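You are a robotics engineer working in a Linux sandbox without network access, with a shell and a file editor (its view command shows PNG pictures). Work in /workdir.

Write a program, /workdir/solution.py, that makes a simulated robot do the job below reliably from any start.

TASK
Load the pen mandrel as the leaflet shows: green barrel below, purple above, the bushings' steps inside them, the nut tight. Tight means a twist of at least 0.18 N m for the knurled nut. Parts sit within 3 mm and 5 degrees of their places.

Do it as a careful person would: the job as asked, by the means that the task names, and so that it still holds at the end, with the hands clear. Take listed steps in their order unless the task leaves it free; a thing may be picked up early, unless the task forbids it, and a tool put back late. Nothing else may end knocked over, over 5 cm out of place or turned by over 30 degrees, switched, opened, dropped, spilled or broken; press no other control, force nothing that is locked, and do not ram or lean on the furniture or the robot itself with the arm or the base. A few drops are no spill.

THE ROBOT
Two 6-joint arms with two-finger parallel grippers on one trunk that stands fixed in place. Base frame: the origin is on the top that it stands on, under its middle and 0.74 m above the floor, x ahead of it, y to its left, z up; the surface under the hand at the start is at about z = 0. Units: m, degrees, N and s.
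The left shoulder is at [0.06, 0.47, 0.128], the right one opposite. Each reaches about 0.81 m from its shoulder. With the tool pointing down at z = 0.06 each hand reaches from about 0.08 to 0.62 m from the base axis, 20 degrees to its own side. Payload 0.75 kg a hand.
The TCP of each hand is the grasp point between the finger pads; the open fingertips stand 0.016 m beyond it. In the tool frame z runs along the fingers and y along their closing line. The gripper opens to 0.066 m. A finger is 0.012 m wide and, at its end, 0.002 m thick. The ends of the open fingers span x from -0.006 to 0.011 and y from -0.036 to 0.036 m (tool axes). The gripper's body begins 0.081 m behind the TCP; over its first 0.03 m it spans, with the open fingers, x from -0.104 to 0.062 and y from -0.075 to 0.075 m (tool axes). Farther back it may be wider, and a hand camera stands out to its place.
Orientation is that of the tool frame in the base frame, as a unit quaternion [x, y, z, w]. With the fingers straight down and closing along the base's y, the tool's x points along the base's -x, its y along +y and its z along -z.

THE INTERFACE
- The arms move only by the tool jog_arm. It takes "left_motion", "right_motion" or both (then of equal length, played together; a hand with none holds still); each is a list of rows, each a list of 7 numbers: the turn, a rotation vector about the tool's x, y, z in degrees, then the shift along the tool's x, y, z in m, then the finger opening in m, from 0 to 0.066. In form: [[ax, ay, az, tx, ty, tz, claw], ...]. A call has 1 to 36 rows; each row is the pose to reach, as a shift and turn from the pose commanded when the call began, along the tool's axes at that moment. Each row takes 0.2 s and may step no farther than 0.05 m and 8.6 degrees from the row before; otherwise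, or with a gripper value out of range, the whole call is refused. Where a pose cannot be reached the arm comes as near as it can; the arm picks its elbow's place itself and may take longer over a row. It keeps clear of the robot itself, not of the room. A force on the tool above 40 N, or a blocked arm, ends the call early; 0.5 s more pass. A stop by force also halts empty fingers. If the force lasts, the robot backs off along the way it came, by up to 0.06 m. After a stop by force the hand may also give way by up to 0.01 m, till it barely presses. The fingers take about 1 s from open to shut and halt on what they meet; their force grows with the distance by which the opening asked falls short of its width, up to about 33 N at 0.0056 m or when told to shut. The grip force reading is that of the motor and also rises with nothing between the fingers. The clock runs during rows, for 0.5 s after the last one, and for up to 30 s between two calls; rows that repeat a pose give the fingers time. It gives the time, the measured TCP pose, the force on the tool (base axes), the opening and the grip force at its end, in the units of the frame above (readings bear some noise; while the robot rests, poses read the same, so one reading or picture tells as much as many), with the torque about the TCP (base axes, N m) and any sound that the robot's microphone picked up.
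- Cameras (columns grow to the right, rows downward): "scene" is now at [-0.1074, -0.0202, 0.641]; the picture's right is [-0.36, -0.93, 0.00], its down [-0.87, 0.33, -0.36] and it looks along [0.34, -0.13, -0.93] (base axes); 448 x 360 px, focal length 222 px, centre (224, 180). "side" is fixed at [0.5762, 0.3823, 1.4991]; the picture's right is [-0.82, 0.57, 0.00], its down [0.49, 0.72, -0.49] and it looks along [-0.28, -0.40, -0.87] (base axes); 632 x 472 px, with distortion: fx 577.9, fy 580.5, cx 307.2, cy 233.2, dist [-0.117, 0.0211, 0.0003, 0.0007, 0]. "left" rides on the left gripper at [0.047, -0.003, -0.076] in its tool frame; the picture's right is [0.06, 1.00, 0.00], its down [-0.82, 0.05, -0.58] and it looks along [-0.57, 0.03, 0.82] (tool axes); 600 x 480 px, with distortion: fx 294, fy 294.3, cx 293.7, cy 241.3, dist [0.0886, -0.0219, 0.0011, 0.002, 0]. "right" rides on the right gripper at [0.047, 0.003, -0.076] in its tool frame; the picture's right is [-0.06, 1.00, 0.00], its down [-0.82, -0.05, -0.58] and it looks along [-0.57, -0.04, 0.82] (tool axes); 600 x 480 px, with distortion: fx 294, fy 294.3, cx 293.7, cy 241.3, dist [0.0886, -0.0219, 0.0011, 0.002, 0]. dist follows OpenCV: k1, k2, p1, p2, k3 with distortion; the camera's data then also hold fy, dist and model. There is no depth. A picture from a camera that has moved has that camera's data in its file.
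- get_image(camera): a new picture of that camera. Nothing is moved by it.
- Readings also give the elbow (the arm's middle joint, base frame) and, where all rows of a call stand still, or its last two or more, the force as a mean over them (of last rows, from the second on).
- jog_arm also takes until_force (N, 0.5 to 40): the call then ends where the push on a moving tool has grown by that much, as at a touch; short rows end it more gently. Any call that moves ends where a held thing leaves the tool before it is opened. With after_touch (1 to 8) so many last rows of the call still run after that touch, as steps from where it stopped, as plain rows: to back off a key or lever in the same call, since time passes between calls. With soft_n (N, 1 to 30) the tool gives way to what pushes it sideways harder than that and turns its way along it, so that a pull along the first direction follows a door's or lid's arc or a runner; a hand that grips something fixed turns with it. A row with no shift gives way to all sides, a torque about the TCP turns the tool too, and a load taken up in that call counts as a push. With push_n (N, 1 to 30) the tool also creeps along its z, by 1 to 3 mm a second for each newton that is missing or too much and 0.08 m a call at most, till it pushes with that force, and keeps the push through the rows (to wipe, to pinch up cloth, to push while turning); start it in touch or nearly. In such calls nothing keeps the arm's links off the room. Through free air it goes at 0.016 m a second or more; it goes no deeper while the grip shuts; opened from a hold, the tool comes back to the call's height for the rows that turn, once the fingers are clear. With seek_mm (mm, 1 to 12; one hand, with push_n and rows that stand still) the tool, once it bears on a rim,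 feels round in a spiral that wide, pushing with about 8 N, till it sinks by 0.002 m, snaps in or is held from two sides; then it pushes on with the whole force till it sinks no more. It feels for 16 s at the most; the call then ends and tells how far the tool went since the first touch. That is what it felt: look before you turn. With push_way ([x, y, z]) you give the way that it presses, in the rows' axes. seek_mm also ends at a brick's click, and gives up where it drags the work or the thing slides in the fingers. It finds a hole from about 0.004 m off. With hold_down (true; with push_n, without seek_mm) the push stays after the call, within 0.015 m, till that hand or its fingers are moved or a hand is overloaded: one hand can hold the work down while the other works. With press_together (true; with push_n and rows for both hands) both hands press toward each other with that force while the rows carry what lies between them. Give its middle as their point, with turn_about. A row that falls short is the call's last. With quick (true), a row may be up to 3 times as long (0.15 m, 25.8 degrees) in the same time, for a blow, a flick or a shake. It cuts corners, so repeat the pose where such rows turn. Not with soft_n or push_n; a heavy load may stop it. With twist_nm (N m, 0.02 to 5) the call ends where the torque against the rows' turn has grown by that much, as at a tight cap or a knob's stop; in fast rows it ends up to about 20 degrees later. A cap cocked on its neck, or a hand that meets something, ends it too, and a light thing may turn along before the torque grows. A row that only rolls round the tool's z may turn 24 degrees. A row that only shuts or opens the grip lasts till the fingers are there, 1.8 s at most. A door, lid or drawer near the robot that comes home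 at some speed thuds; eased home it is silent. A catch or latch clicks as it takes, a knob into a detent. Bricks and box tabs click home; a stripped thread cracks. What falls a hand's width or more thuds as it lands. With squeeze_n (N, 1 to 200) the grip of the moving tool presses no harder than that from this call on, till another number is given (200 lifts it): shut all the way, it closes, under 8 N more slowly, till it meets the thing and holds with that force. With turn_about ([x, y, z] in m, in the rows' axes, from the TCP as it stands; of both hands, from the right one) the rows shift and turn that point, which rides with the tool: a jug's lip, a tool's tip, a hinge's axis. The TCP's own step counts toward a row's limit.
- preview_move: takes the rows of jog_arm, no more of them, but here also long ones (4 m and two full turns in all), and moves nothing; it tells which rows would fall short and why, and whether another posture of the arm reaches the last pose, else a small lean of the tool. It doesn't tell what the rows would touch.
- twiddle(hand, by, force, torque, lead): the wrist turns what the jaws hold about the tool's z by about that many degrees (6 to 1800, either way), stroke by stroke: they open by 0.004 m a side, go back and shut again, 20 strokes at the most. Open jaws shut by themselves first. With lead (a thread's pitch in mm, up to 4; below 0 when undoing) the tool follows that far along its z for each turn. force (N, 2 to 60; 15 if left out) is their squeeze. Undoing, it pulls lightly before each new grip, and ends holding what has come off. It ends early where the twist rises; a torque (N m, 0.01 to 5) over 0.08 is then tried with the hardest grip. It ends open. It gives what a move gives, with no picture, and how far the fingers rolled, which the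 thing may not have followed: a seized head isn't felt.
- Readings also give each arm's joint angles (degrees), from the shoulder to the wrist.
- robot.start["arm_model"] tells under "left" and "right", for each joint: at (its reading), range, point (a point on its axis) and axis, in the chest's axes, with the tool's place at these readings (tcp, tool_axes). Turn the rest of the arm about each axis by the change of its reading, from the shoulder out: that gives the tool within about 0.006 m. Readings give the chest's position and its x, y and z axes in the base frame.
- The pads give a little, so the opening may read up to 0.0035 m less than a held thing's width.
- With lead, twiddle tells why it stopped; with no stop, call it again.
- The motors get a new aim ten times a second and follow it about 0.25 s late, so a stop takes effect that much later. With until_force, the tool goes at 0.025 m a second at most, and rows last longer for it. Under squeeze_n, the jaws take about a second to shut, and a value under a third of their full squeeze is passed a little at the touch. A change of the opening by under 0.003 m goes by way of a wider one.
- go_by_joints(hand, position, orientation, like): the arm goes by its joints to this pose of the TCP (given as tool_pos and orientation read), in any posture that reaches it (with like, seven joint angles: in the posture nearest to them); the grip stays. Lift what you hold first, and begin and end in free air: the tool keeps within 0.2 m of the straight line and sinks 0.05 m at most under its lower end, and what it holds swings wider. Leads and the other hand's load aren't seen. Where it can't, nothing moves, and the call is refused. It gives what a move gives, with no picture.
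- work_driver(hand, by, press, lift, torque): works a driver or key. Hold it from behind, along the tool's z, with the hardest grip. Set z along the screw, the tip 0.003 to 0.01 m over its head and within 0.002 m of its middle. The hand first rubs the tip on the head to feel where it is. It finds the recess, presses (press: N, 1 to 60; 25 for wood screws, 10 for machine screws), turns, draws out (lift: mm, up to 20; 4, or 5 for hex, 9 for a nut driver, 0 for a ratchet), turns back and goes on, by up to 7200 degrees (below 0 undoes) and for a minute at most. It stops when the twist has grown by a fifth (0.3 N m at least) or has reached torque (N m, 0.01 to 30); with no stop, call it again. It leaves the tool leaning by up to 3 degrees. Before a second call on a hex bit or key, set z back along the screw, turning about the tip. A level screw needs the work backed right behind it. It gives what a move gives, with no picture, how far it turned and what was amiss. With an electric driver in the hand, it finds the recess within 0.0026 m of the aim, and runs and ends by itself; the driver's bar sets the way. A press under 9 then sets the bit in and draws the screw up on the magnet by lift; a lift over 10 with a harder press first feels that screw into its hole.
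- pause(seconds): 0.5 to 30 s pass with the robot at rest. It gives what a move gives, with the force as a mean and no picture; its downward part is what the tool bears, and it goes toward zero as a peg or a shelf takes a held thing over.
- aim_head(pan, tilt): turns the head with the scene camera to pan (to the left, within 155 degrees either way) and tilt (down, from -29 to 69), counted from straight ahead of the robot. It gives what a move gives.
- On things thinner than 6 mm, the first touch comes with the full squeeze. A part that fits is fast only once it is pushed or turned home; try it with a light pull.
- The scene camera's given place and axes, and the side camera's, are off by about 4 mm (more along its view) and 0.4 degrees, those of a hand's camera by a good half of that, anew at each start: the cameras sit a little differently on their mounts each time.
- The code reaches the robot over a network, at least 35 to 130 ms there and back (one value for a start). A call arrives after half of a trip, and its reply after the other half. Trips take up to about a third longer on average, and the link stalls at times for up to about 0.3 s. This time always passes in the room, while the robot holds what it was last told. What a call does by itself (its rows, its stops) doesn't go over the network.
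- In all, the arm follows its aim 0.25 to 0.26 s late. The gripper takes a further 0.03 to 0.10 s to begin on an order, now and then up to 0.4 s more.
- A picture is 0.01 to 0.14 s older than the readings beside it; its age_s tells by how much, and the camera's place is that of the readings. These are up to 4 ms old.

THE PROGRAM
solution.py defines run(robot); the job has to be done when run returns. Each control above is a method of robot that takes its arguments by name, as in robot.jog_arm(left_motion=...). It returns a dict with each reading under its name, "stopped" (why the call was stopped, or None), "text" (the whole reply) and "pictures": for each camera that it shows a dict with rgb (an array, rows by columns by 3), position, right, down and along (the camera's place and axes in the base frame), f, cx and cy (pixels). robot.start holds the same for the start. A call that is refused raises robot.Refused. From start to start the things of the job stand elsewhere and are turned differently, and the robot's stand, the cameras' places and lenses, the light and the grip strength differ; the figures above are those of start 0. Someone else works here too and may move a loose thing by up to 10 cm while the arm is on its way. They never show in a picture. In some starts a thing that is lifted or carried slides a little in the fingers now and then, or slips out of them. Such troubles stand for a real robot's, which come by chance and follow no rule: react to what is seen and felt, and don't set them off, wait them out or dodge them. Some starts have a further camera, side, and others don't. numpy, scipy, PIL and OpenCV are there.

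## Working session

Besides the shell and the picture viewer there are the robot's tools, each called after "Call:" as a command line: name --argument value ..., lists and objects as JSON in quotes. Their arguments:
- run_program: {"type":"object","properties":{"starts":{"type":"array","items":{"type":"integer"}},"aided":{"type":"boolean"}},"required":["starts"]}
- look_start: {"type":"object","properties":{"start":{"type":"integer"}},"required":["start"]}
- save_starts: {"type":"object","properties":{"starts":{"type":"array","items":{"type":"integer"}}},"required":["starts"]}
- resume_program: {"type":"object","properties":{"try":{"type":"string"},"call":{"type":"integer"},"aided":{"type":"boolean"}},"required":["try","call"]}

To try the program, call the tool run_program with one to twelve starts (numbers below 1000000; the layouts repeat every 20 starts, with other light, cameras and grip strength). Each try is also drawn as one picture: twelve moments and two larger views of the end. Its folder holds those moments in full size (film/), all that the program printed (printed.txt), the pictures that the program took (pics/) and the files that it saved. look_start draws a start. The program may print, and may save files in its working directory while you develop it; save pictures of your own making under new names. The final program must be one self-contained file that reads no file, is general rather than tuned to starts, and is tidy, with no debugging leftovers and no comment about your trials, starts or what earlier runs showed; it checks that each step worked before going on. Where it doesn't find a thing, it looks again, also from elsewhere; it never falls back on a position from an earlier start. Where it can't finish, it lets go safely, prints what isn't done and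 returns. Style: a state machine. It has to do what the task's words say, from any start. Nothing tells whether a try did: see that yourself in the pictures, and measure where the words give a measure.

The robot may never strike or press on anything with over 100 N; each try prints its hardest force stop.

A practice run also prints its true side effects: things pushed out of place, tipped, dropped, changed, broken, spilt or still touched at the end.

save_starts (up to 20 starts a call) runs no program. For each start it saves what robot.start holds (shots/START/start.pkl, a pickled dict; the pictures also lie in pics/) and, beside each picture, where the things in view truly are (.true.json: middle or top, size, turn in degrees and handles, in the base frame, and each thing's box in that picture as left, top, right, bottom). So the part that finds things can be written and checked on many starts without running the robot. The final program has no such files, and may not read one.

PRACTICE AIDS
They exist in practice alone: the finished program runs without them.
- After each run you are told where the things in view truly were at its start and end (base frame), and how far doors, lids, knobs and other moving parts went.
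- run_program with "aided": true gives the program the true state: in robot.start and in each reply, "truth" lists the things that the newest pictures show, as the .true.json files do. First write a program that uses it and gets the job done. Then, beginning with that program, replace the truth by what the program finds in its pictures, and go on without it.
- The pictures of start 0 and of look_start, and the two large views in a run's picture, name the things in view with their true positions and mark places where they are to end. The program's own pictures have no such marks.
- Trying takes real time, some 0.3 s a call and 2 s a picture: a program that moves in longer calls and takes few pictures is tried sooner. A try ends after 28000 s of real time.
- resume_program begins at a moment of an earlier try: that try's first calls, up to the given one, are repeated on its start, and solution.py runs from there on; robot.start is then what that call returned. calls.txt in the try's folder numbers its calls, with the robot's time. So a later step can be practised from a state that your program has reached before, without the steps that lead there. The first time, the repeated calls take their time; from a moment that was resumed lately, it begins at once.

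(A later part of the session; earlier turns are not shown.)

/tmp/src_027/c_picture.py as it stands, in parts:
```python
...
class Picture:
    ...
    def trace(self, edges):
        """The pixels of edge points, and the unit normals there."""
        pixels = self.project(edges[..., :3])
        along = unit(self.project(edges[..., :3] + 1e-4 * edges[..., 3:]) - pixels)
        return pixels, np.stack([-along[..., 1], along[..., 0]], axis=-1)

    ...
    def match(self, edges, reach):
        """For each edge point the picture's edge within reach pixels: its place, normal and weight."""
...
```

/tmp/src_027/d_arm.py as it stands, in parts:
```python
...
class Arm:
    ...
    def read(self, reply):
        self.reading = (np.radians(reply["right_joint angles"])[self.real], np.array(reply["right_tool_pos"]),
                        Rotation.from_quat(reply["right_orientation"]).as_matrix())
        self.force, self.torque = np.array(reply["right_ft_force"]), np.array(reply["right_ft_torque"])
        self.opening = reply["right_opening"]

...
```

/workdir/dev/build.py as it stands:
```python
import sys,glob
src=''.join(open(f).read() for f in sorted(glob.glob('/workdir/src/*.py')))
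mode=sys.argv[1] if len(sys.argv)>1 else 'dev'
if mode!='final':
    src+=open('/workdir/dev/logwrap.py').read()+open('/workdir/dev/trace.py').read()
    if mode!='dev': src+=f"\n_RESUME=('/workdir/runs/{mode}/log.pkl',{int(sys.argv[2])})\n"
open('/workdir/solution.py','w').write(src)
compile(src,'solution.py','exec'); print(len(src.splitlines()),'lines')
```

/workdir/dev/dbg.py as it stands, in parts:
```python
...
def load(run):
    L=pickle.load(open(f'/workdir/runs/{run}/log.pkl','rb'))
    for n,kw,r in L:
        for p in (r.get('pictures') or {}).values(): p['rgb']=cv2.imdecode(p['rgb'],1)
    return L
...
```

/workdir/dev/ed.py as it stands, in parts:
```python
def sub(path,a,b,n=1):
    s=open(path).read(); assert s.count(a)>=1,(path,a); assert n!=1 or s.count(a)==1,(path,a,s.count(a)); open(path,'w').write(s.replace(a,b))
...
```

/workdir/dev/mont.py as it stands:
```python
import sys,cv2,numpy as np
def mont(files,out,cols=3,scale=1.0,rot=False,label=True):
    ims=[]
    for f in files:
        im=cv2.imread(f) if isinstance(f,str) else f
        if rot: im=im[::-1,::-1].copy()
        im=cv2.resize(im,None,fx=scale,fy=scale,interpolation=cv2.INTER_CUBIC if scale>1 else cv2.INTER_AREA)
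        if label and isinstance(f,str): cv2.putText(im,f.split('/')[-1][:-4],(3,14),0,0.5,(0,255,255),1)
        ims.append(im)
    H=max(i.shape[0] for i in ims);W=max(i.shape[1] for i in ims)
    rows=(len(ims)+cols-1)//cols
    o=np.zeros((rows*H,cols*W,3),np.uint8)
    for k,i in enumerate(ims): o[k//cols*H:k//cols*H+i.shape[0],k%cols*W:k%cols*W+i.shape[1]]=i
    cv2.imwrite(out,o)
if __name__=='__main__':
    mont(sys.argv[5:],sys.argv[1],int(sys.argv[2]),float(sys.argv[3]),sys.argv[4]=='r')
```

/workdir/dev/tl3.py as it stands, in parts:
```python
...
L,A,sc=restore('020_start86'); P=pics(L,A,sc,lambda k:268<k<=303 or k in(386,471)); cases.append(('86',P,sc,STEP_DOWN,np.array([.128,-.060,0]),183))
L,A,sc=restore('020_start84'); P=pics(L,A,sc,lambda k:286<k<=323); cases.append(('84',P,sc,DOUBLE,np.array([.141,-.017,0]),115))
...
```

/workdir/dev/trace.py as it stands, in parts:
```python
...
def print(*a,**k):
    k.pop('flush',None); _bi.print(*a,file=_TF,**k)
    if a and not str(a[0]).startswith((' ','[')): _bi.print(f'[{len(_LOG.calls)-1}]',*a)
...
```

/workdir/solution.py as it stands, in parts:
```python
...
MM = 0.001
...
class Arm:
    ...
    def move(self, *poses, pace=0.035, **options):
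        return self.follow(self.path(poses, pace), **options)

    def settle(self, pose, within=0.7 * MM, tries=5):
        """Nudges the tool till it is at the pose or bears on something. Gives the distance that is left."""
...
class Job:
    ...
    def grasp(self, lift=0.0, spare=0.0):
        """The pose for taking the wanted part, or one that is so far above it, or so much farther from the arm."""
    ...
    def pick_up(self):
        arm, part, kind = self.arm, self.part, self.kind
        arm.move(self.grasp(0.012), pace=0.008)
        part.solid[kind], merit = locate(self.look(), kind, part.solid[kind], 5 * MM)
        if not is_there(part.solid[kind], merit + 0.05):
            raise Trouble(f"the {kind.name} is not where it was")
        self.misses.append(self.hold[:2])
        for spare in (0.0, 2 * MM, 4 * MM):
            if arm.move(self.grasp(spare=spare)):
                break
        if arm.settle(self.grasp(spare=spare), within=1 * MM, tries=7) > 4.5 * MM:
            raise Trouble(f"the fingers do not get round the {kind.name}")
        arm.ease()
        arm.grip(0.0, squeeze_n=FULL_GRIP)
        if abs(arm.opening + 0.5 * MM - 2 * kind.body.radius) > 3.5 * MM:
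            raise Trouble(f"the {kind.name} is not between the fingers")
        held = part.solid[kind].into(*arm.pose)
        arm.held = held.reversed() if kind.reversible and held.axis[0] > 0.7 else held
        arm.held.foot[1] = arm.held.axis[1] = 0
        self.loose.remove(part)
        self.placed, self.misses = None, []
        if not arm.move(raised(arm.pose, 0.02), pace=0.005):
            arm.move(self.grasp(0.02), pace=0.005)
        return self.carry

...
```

```bash
cd /workdir/dev && cat dbg.py | head -30; cat > over.py <<'E'
import re,sys,glob,pickle,numpy as np
rows=[]
for d in sorted(glob.glob(f'/workdir/runs/{sys.argv[1]}_start*')):
    try: L=pickle.load(open(d+'/log.pkl','rb'))
    except Exception as e: continue
    T=open(d+'/trace.txt').read().split('\n')
    for i,l in enumerate(T):
        m=re.match(r'\[(\d+)\] t=\S+ pick_up (.*)',l)
        if not m: continue
        c=int(m[1]); name=m[2]
        held=None
        for l2 in T[i+1:i+14]:
            m2=re.match(r'\s+held (\S+) foot by \[(.*?)\] axis \[(.*?)\] -> \[(.*?)\]',l2)
            if m2: held=[float(x) for x in m2[2].split()],[float(x) for x in m2[4].split()]; break
        if not held: continue
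        zs=[];k=c+1; seen=False
        while True:
            n,kw,r=L[k]
            if n=='get_image': seen=True; zs.append(None)
            if n=='jog_arm':
                zs.append(r['right_tool_pos'][2])
                if 'squeeze_n' in kw: break
            k+=1
        j=zs.index(None); pre=zs[j-1]; z=zs[j+1:]
        rows.append((name,d[-3:],(pre-z[-1])*1e3,(min(z)-z[-1])*1e3,len(z)-1,held[0],held[1]))
for name in dict.fromkeys(r[0] for r in rows):
    print(name)
    for r in rows:
        if r[0]==name: print('   %s pre %+.1f min %+.1f n%d'%r[1:5],r[5],r[6])
E
python over.py 027
```

```text
import sys,glob,pickle
sys.path.insert(0,'/workdir/dev')
src=''.join(open(f).read() for f in sorted(glob.glob('/workdir/src/*.py')))
exec(compile(src,'src','exec'),globals())
from mont import mont
np.set_printoptions(precision=4, suppress=True, linewidth=200)
def overlay(pic,edges,sc=1,around=None,half=60,col=(0,0,255),im=None,flip=True):
    if im is None:
        im=cv2.resize((255*(pic.rgb[...,::-1]/255.)**.75).astype(np.uint8),None,fx=sc,fy=sc,interpolation=cv2.INTER_CUBIC)
    uv=pic.project(edges[:,:3]); ok=pic.shows(uv)
    for u in (uv[ok]+.5)*sc-.5: cv2.circle(im,(int(round(u[0]*16)),int(round(u[1]*16))),10 if sc<2 else 16,col,-1,cv2.LINE_AA,4)
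    if around is not None:
        c=(np.clip(pic.project(around),half,pic.size-half)*sc).astype(int); h=half*sc
        im=im[c[1]-h:c[1]+h,c[0]-h:c[0]+h]
    return im[::-1,::-1].copy() if flip else im
def load(run):
    L=pickle.load(open(f'/workdir/runs/{run}/log.pkl','rb'))
    for n,kw,r in L:
        for p in (r.get('pictures') or {}).values(): p['rgb']=cv2.imdecode(p['rgb'],1)
    return L
def scatter(x,y,c=None,W=300,H=240,title=''):
    im=np.full((H,W,3),255,np.uint8); x=np.asarray(x);y=np.asarray(y); mx=abs(x).max()*1.1+1e-9; my=abs(y).max()*1.1+1e-9
    cv2.line(im,(0,H//2),(W,H//2),(200,)*3); cv2.line(im,(W//2,0),(W//2,H),(200,)*3); cv2.rectangle(im,(0,0),(W-1,H-1),(0,0,0))
    for i in range(len(x)):
        k=0 if c is None else float(np.clip(c[i],-1,1))
        cv2.circle(im,(int(W/2*(1+x[i]/mx)),int(H/2*(1-y[i]/my))),3,(int(255*max(-k,0)),int(200*(1-abs(k))),int(255*max(k,0))),-1,cv2.LINE_AA)
    cv2.putText(im,f'{title} x{mx:.2f} y{my:.2f}',(3,14),0,.45,(0,0,0)); return im
class Fake: pass
def pictures_of(run):
    L=load(run); r=Fake(); r.start=L[0][2]; A=Arm(r); A.find_fingers(A.picture(r.start['pictures']['right'])); P=[]
black spacer
   120 pre +14.4 min +0.0 n4 [-0.6, 0.1, 0.2] [1.8, 0.1]
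   120 pre +10.2 min +0.0 n1 [0.3, 0.1, 0.0] [1.1, 0.1]
   121 pre +10.4 min -1.5 n5 [0.0, 0.1, 0.3] [1.2, 0.2]
   121 pre +5.9 min -1.7 n5 [0.2, 0.0, -0.2] [0.6, 0.2]
   122 pre +11.2 min +0.0 n2 [-0.5, -0.0, 0.5] [1.5, 0.1]
   122 pre +5.1 min -1.9 n5 [0.1, -0.1, 0.2] [0.8, 0.0]
   123 pre +9.9 min +0.0 n2 [-0.1, -0.1, 0.2] [1.3, 0.0]
   123 pre +6.2 min -0.6 n1 [0.1, -0.0, -1.8] [2.2, -0.0]
   124 pre +9.5 min +0.0 n2 [-0.2, -0.1, 0.4] [1.0, 0.1]
   124 pre +8.8 min -0.2 n1 [-0.2, -0.0, 0.5] [-0.2, 0.1]
   125 pre +12.9 min +0.0 n2 [0.5, -0.1, -0.2] [9.0, 0.1]
   125 pre +0.9 min -2.0 n3 [0.3, -0.1, 0.4] [0.9, 0.1]
   126 pre +12.5 min +0.0 n1 [0.3, 0.0, -1.4] [2.2, 0.0]
   126 pre +8.6 min +0.0 n2 [0.1, -0.1, 0.1] [0.9, 0.1]
   127 pre +12.3 min +0.0 n1 [-0.8, -0.1, 1.7] [2.5, -0.0]
   127 pre +5.2 min -0.5 n1 [0.1, -0.2, 0.2] [0.6, 0.0]
   128 pre +11.0 min +0.0 n1 [-1.1, -0.0, 4.7] [-1.4, 0.1]
   128 pre +7.6 min -0.4 n1 [-0.4, 0.0, 0.1] [1.1, 0.1]
   129 pre +11.2 min +0.0 n1 [-0.1, 0.0, 0.2] [0.8, 0.1]
   129 pre +8.1 min -0.4 n2 [0.2, 0.0, -2.0] [2.3, 0.1]
   130 pre +12.9 min +0.0 n1 [0.0, -0.0, 0.1] [1.1, 0.1]
   130 pre +7.5 min -0.4 n1 [0.5, -0.0, -0.1] [0.6, 0.1]
   131 pre +11.1 min +0.0 n1 [-0.6, 0.0, 1.2] [2.4, 0.1]
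   131 pre +10.5 min +0.0 n1 [0.2, -0.0, 0.1] [0.8, 0.0]
lower end bushing
   120 pre +12.6 min +0.0 n1 [0.2, 0.2, -0.3] [16.1, -0.3]
   121 pre +13.4 min +0.0 n1 [1.4, 0.0, -1.4] [14.3, -0.1]
   122 pre +13.8 min -2.2 n4 [0.7, -0.1, -0.1] [15.8, -0.0]
   123 pre +15.9 min +0.0 n2 [-1.5, -0.2, -0.8] [21.4, 0.2]
   124 pre +12.8 min +0.0 n1 [-1.0, -0.2, -0.3] [20.7, 0.0]
   125 pre +13.6 min +0.0 n2 [0.2, -0.2, 0.3] [16.5, -0.1]
   126 pre +13.1 min +0.0 n1 [2.0, 0.0, -3.9] [16.7, 0.0]
   127 pre +14.1 min +0.0 n2 [0.8, -0.2, -0.0] [15.1, -0.1]
   128 pre +14.2 min +0.0 n1 [0.1, -0.1, -0.3] [16.4, -0.1]
   129 pre +15.2 min +0.0 n1 [-0.4, 0.1, -0.0] [15.3, -0.0]
   130 pre +14.4 min +0.0 n1 [1.0, 0.0, -0.2] [14.9, 0.2]
   131 pre +12.0 min -0.5 n3 [1.2, -0.0, -0.1] [15.3, -0.1]
green barrel
   120 pre +7.8 min +0.0 n1 [-0.2, -0.1, 0.2] [-0.0, 0.3]
   121 pre +12.2 min +0.0 n1 [-0.5, 0.2, 0.1] [0.5, -0.2]
   122 pre +9.3 min +0.0 n1 [-0.1, -0.1, 0.0] [0.6, 0.1]
   123 pre +11.1 min -3.3 n3 [-0.6, -0.1, -0.1] [-0.2, -0.1]
   124 pre +10.1 min -0.2 n3 [0.5, -0.1, -0.2] [0.3, -0.0]
   125 pre +9.6 min +0.0 n1 [0.1, -0.1, 0.1] [0.1, -0.3]
   126 pre +9.6 min -1.8 n7 [-0.6, -0.3, 0.0] [0.1, 0.4]
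   127 pre +12.1 min +0.0 n1 [0.1, -0.3, -0.3] [0.8, 0.2]
   128 pre +12.4 min +0.0 n1 [-0.5, -0.2, -0.0] [0.6, 0.2]
   129 pre +8.7 min -3.6 n3 [-0.5, -0.3, -0.2] [-0.3, 0.4]
   130 pre +11.6 min +0.0 n1 [0.1, -0.3, 0.0] [0.3, 0.5]
   131 pre +10.7 min -0.7 n8 [-0.1, -0.3, -0.1] [0.1, 0.4]
double bushing
   120 pre +9.6 min -2.0 n7 [0.3, 0.1, 0.0] [0.0, 0.0]
   121 pre +5.9 min -7.6 n4 [0.4, 0.0, 0.1] [0.4, 0.1]
   122 pre +10.7 min -2.5 n5 [0.3, -0.1, -0.2] [0.6, 0.1]
   123 pre +3.9 min -10.8 n2 [-0.6, -0.1, -0.5] [0.2, 0.1]
   124 pre +11.0 min -2.5 n3 [-0.9, -0.1, 0.3] [0.4, 0.0]
   125 pre +1.8 min -13.7 n3 [0.1, -0.2, -0.4] [-0.1, 0.1]
   126 pre +3.8 min -12.3 n2 [-0.2, -0.0, -0.3] [-0.3, 0.2]
   127 pre +5.3 min -8.6 n2 [1.5, -0.1, -5.8] [3.0, -0.0]
   128 pre +7.8 min -7.3 n5 [-0.3, -0.0, -0.1] [0.0, -0.0]
   129 pre +5.0 min -8.9 n2 [1.5, 0.0, -6.5] [2.2, -0.1]
   130 pre +1.7 min -14.3 n3 [0.4, -0.0, -0.1] [0.5, 0.1]
   131 pre +3.9 min -9.8 n5 [-0.4, -0.0, -0.1] [-0.2, 0.1]
purple barrel
   120 pre +9.6 min +0.0 n8 [0.4, 0.1, 0.1] [1.0, -0.1]
   121 pre +9.7 min +0.0 n1 [-0.0, 0.1, 0.1] [0.8, 0.1]
   122 pre +4.9 min -0.1 n1 [-0.3, -0.2, 0.0] [0.8, 0.2]
   123 pre +6.7 min +0.0 n2 [-0.7, -0.1, -0.4] [0.6, -0.1]
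   124 pre +5.0 min -0.3 n1 [-1.0, -0.1, -0.3] [1.1, 0.1]
   125 pre -0.4 min -8.4 n3 [0.4, -0.2, -0.1] [0.3, 0.2]
   126 pre +4.6 min -0.1 n1 [-0.4, -0.1, -0.3] [0.5, 0.1]
   127 pre +6.3 min -0.1 n1 [-0.2, -0.3, -0.2] [1.0, 0.3]
   128 pre +9.2 min -0.4 n1 [-0.6, -0.0, -0.1] [0.5, -0.0]
   129 pre -0.1 min -4.3 n7 [-1.6, -0.1, -3.8] [0.7, 0.1]
   130 pre +7.3 min -0.4 n1 [-0.8, -0.1, -0.2] [1.0, 0.1]
   131 pre +9.0 min -0.5 n1 [0.7, -0.1, 0.4] [0.4, 0.2]
upper end bushing
   120 pre +8.1 min +0.0 n3 [0.1, 0.1, -1.2] [1.5, 0.0]
   121 pre +6.8 min -0.8 n1 [0.3, 0.0, -0.2] [-0.5, -0.1]
   122 pre +5.5 min -0.6 n3 [0.5, -0.1, -0.6] [0.1, 0.0]
   123 pre +6.9 min -1.7 n3 [-0.2, -0.1, -0.7] [-1.0, -0.0]
   124 pre +11.5 min +0.0 n2 [0.5, -0.0, -0.4] [-0.5, 0.0]
   125 pre +5.2 min -1.2 n3 [0.7, -0.1, -1.5] [1.1, 0.0]
   126 pre +6.6 min -0.3 n1 [0.3, -0.0, -0.7] [-0.2, 0.1]
   127 pre +8.7 min +0.0 n1 [0.1, -0.0, -0.3] [-0.2, 0.2]
   128 pre +3.5 min -1.7 n2 [-0.1, 0.0, -0.2] [-0.8, 0.1]
   129 pre +4.9 min -1.4 n2 [1.5, 0.0, -3.4] [-2.4, 0.1]
   130 pre +5.4 min -0.7 n1 [0.6, 0.1, -0.1] [-1.0, 0.1]
   131 pre +9.6 min +0.0 n3 [0.7, -0.0, 0.0] [0.9, 0.0]
knurled nut
   120 pre +13.8 min +0.0 n2 [-0.2, 0.2, 0.1] [7.3, -0.1]
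   121 pre +9.8 min +0.0 n1 [-0.5, -0.1, 0.2] [10.6, -0.1]
   122 pre +12.2 min +0.0 n2 [0.2, -0.0, -0.4] [6.9, -0.1]
   123 pre +13.4 min +0.0 n2 [1.6, -0.1, -2.2] [-2.6, -0.0]
   124 pre +10.5 min +0.0 n1 [0.9, -0.1, -0.3] [9.3, -0.1]
   125 pre +13.1 min +0.0 n2 [0.8, -0.0, -2.1] [10.1, 0.0]
   126 pre +11.2 min +0.0 n1 [1.9, -0.0, -1.4] [5.7, 0.0]
   127 pre +13.1 min +0.0 n1 [0.8, -0.0, -1.6] [5.9, -0.1]
   128 pre +11.5 min +0.0 n1 [0.8, 0.1, -0.3] [7.3, -0.0]
   129 pre +13.8 min +0.0 n1 [0.3, -0.0, -0.1] [15.8, 0.0]
   130 pre +12.7 min +0.0 n1 [0.3, 0.1, -0.1] [6.9, -0.1]
   131 pre +13.1 min -0.3 n6 [0.1, 0.0, -0.3] [-0.7, 0.0]
```

```bash
cd /workdir/dev && for s in 130 125 120 124; do c=$(grep "approach double" ../runs/027_start$s/trace.txt | head -1 | sed 's/\[\([0-9]*\)\].*/\1/'); echo == $s; python - <<E
import pickle,numpy as np
np.set_printoptions(precision=4,suppress=True,linewidth=200)
L=pickle.load(open('/workdir/runs/027_start$s/log.pkl','rb'))
for k in range($c,$c+16):
    n,kw,r=L[k]
    if n=='jog_arm':
        print(k,len(kw['right_motion']),np.array(kw['right_motion'][-1][:6]),r['right_tool_pos'],r['right_joint angles'],r['right_ft_force'])
        if 'squeeze_n' in kw: break
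E
done
```

```text
== 130
231 23 [ -7.1841  46.7325 -16.9666  -0.1164   0.1458   0.2284] [0.1774, 0.009, 0.0793] [78.0, 32.1, 0.0, 71.9, -4.6, 78.3, 0.1] [-2.5, -9.4, -0.2]
234 4 [-0.541   0.3595 -0.7944  0.004   0.0089  0.0434] [0.1747, 0.0085, 0.0399] [78.1, 34.1, 0.0, 76.2, -4.3, 71.8, 0.3] [-0.1, 1.0, 2.7]
236 1 [-0.2117 -0.9141 -0.6398  0.0075  0.0032  0.0027] [0.1702, -0.0009, 0.0239] [78.4, 33.6, 0.0, 80.3, -4.1, 68.5, -0.1] [2.5, 12.4, -3.0]
237 1 [ 0.3946 -2.0291  0.0846 -0.0069 -0.0032 -0.019 ] [0.1715, 0.0024, 0.0386] [78.4, 32.1, 0.0, 79.9, -4.4, 68.9, -0.2] [-0.1, 1.3, -5.0]
238 1 [-0.3561  1.7299  0.3379  0.0028 -0.0006  0.0137] [0.1712, 0.0027, 0.0384] [78.4, 32.3, 0.0, 79.6, -4.2, 69.3, -0.1] [-2.2, -10.4, 0.4]
239 3 [0 0 0 0 0 0] [0.1712, 0.0029, 0.0382] [78.4, 32.4, 0.0, 79.5, -4.2, 69.3, -0.1] [-0.7, -3.1, 0.9]
== 125
357 23 [ -4.9029  48.9915 -17.0503  -0.0921   0.1587   0.2276] [0.1655, 0.0063, 0.0914] [76.1, 29.9, 0.0, 73.1, 3.5, 78.7, 2.3] [-2.3, -10.2, -0.1]
360 5 [ 0.0463  0.1848  1.329   0.0038 -0.0072  0.0459] [0.1698, 0.0075, 0.0485] [75.6, 32.1, 0.0, 77.9, 3.7, 70.7, 2.4] [0.6, 1.2, 3.1]
362 1 [ 0.2751 -0.29   -0.02    0.0104  0.0013  0.0021] [0.167, -0.0057, 0.033] [75.6, 31.8, 0.0, 81.7, 3.6, 68.8, 2.9] [3.4, 12.0, -1.3]
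363 1 [-0.4667 -2.3451 -0.6009 -0.0053  0.0042 -0.0157] [0.1653, -0.0001, 0.0465] [75.9, 30.1, 0.0, 81.8, 3.8, 67.9, 2.8] [1.3, 4.7, -3.2]
364 1 [ 0.3214  0.4211  0.0926 -0.0014 -0.0044  0.0017] [0.1663, -0.0008, 0.0463] [75.9, 30.1, 0.0, 81.7, 3.4, 68.0, 2.8] [-0.3, -2.3, -3.9]
365 3 [0 0 0 0 0 0] [0.1664, -0.0005, 0.0467] [75.9, 30.1, 0.0, 81.7, 3.4, 68.0, 2.8] [-0.8, -2.0, -0.2]
== 120
308 23 [ -4.3114  48.5131 -17.4722  -0.0904   0.1607   0.2321] [0.1651, 0.0113, 0.0871] [77.3, 30.7, 0.0, 72.5, 1.1, 77.9, 3.5] [-2.5, -9.4, 0.3]
311 4 [-0.0555  0.376   0.996   0.0104 -0.0044  0.0372] [0.1641, 0.0023, 0.0534] [77.1, 30.8, 0.0, 79.0, 1.1, 71.1, 4.1] [0.6, 0.8, 3.2]
313 1 [-0.1076 -0.6504 -0.157   0.     -0.0015  0.0098] [0.1667, 0.0006, 0.0431] [76.7, 30.9, 0.0, 81.1, 1.3, 68.3, 3.6] [0.5, 3.6, 1.4]
314 1 [ 0.2714 -0.6007 -0.1592 -0.0054  0.0028 -0.006 ] [0.1666, 0.0037, 0.0451] [76.9, 31.2, 0.0, 80.1, 1.2, 68.8, 3.8] [-1.5, -7.0, 0.6]
315 1 [-0.2988  0.1537  0.0619  0.0039  0.0016  0.0012] [0.1643, 0.003, 0.0418] [77.1, 31.2, 0.0, 80.7, 1.2, 68.1, 4.0] [1.9, 6.5, 1.5]
316 1 [-0.2085 -1.3255 -0.013  -0.0055 -0.0023 -0.0118] [0.1662, 0.0041, 0.0444] [76.9, 31.2, 0.0, 80.3, 1.3, 68.5, 3.8] [0.6, 0.3, -5.2]
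317 1 [0.0515 0.8062 0.0035 0.0061 0.0029 0.0022] [0.1655, 0.0036, 0.0447] [76.9, 31.2, 0.0, 80.3, 1.4, 68.8, 3.8] [3.6, 11.4, -3.3]
318 1 [ 0.3082 -0.2064 -0.0942  0.0003 -0.0006  0.0012] [0.164, 0.0019, 0.0444] [77.1, 31.0, 0.0, 80.6, 1.3, 68.8, 4.0] [3.7, 12.2, -1.7]
319 1 [ 0.0939  0.738   0.0069  0.0004 -0.0037  0.0079] [0.1647, 0.0024, 0.0439] [77.0, 31.0, 0.0, 80.7, 1.2, 68.4, 4.0] [0.1, 5.2, 1.3]
320 3 [0 0 0 0 0 0] [0.1652, 0.0022, 0.0438] [77.0, 31.0, 0.0, 80.7, 1.1, 68.5, 4.0] [0.0, -0.2, -1.4]
== 124
246 23 [ -8.5236  48.2204 -16.6388  -0.1045   0.1501   0.2312] [0.1666, 0.0108, 0.0868] [76.9, 31.1, 0.0, 71.9, 1.5, 78.6, -1.2] [-1.8, -9.2, 0.6]
249 4 [ 0.0227 -0.7684  0.7114  0.005  -0.0018  0.034 ] [0.1666, 0.0072, 0.0553] [76.8, 31.2, 0.0, 78.1, 1.7, 70.9, -0.9] [0.4, 2.8, 2.1]
251 1 [ 0.3528  0.1789 -0.9149  0.006   0.0023  0.0095] [0.1641, 0.0021, 0.0431] [77.1, 31.2, 0.0, 80.5, 1.2, 68.8, -1.1] [0.8, 4.5, 0.9]
252 1 [-0.3133 -0.0384  0.9279  0.0011 -0.0022 -0.001 ] [0.1643, 0.0009, 0.0418] [76.9, 31.2, 0.0, 80.8, 1.6, 68.7, -1.2] [1.0, 3.1, -0.2]
253 1 [ 0.3145 -0.6851  0.2728 -0.0039 -0.0017 -0.0065] [0.1662, 0.0008, 0.0434] [76.7, 31.2, 0.0, 80.5, 1.6, 69.1, -1.0] [-0.6, -0.2, -2.2]
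254 3 [0 0 0 0 0 0] [0.1656, 0.001, 0.0443] [76.8, 31.2, 0.0, 80.3, 1.6, 69.3, -0.7] [-0.9, -3.7, -0.2]
```

```bash
cd /workdir && cat /tmp/tail_lay.py; echo -----; cat /tmp/tail_slip.py; echo ----; cat dev/ed.py
```

```text
import os
_START=int(os.getcwd().split('start')[-1]) if 'start' in os.getcwd() else 0
_K=[STEP_DOWN,GREEN,STEP_UP,DOUBLE,SPACER,PURPLE][_START%6]
_O=list(ORDER); _O.remove(_K); ORDER=(_K,*_O)
_carry=Job.carry; _S=dict(dropped=False,laid=False)
def _slip(job):
    if _S['dropped']: return _carry(job)
    _S['dropped']=True; A=job.arm; g=np.random.default_rng(_START)
    p=job.scene.board+[.035,.205,0]
    yaw=A.outward(p)+g.uniform(80,125)
    z=next(z for z in np.arange(.04+_K.body.length/2,.2,.005) if job.clearance((at_height(p,z),tool_axes(yaw,-48)))>.012)
    job.go((at_height(p,.11),tool_axes(yaw))); A.move((at_height(p,z),tool_axes(yaw,-48)))
    print('  TEST drop',job.kind.name,A.position)
    A.held=None; A.grip(OPEN); raise Lost('test: dropped')
Job.carry=_slip
_lh=Job.lying_holds
Job.lying_holds=lambda job,so:[(c+100*(h[1]==LYING_LEAN and not _S['laid']),h) for c,h in _lh(job,so)]
_pd=Job.put_down
def _put(job): _pd(job); _S['laid']=True
Job.put_down=_put
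def _low(job):
    job.get_clear(); job.view_stack(); return job.finish
Job.lower=_low
PATIENCE=3
-----

import os
_START=int(os.getcwd().split('start')[-1]) if 'start' in os.getcwd() else 0
_DROP={_START%7,(_START+3)%7}; _LAST=max(_DROP)
_carry=Job.carry
def _slip(job):
    if job.loaded not in _DROP: return _carry(job)
    _DROP.remove(job.loaded); A=job.arm
    z=.10+.08*np.random.default_rng(_START*10+job.loaded).random()
    path=A.path(job.route(job.carrying(job.scene.tip+OVER_TIP*UP,0)),.02)
    A.follow([p for p in path[:1+next(i for i,p in enumerate(path) if p[0][2]>z)]])
    print('  TEST drop',job.kind.name,A.position)
    A.held=None; A.grip(OPEN); raise Lost('test: dropped')
Job.carry=_slip
_choose=Job.choose
Job.choose=lambda job: job.finish if job.loaded>_LAST else _choose(job)
PATIENCE=3
----
def sub(path,a,b,n=1):
    s=open(path).read(); assert s.count(a)>=1,(path,a); assert n!=1 or s.count(a)==1,(path,a,s.count(a)); open(path,'w').write(s.replace(a,b))
def between(path,a,b,new):
    s=open(path).read(); i=s.index(a); j=s.index(b,i); open(path,'w').write(s[:i]+new+s[j:])
A,B,C,D,E,F,G=['/workdir/src/'+n+'.py' for n in 'a_geometry b_things c_picture d_arm e_scene f_parts g_job'.split()]
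T='/workdir/dev/trace.py'
```

```bash
cd /workdir/dev && python - <<'E'
from ed import *
sub(G,"""        arm.move(self.grasp(0.012), pace=0.008)
""","""        arm.move(self.grasp(0.012), pace=0.008)
        arm.settle(self.grasp(0.012), within=2.5 * MM, tries=2)
""")
import textwrap
lay=open('/tmp/tail_lay.py').read(); slip=open('/tmp/tail_slip.py').read()
open('/tmp/tail_mix.py','w').write("\nimport os\n_START=int(os.getcwd().split('start')[-1]) if 'start' in os.getcwd() else 0\nif _START in (107,109,113,115):\n"+textwrap.indent(lay,'    ')+"\nelse:\n"+textwrap.indent(slip,'    '))
E
cd /workdir && python dev/build.py dev && cat /tmp/tail_mix.py >> solution.py && python -c "
compile(open('solution.py').read(),'s','exec'); print('ok')"
```

```text
1782 lines
ok
```

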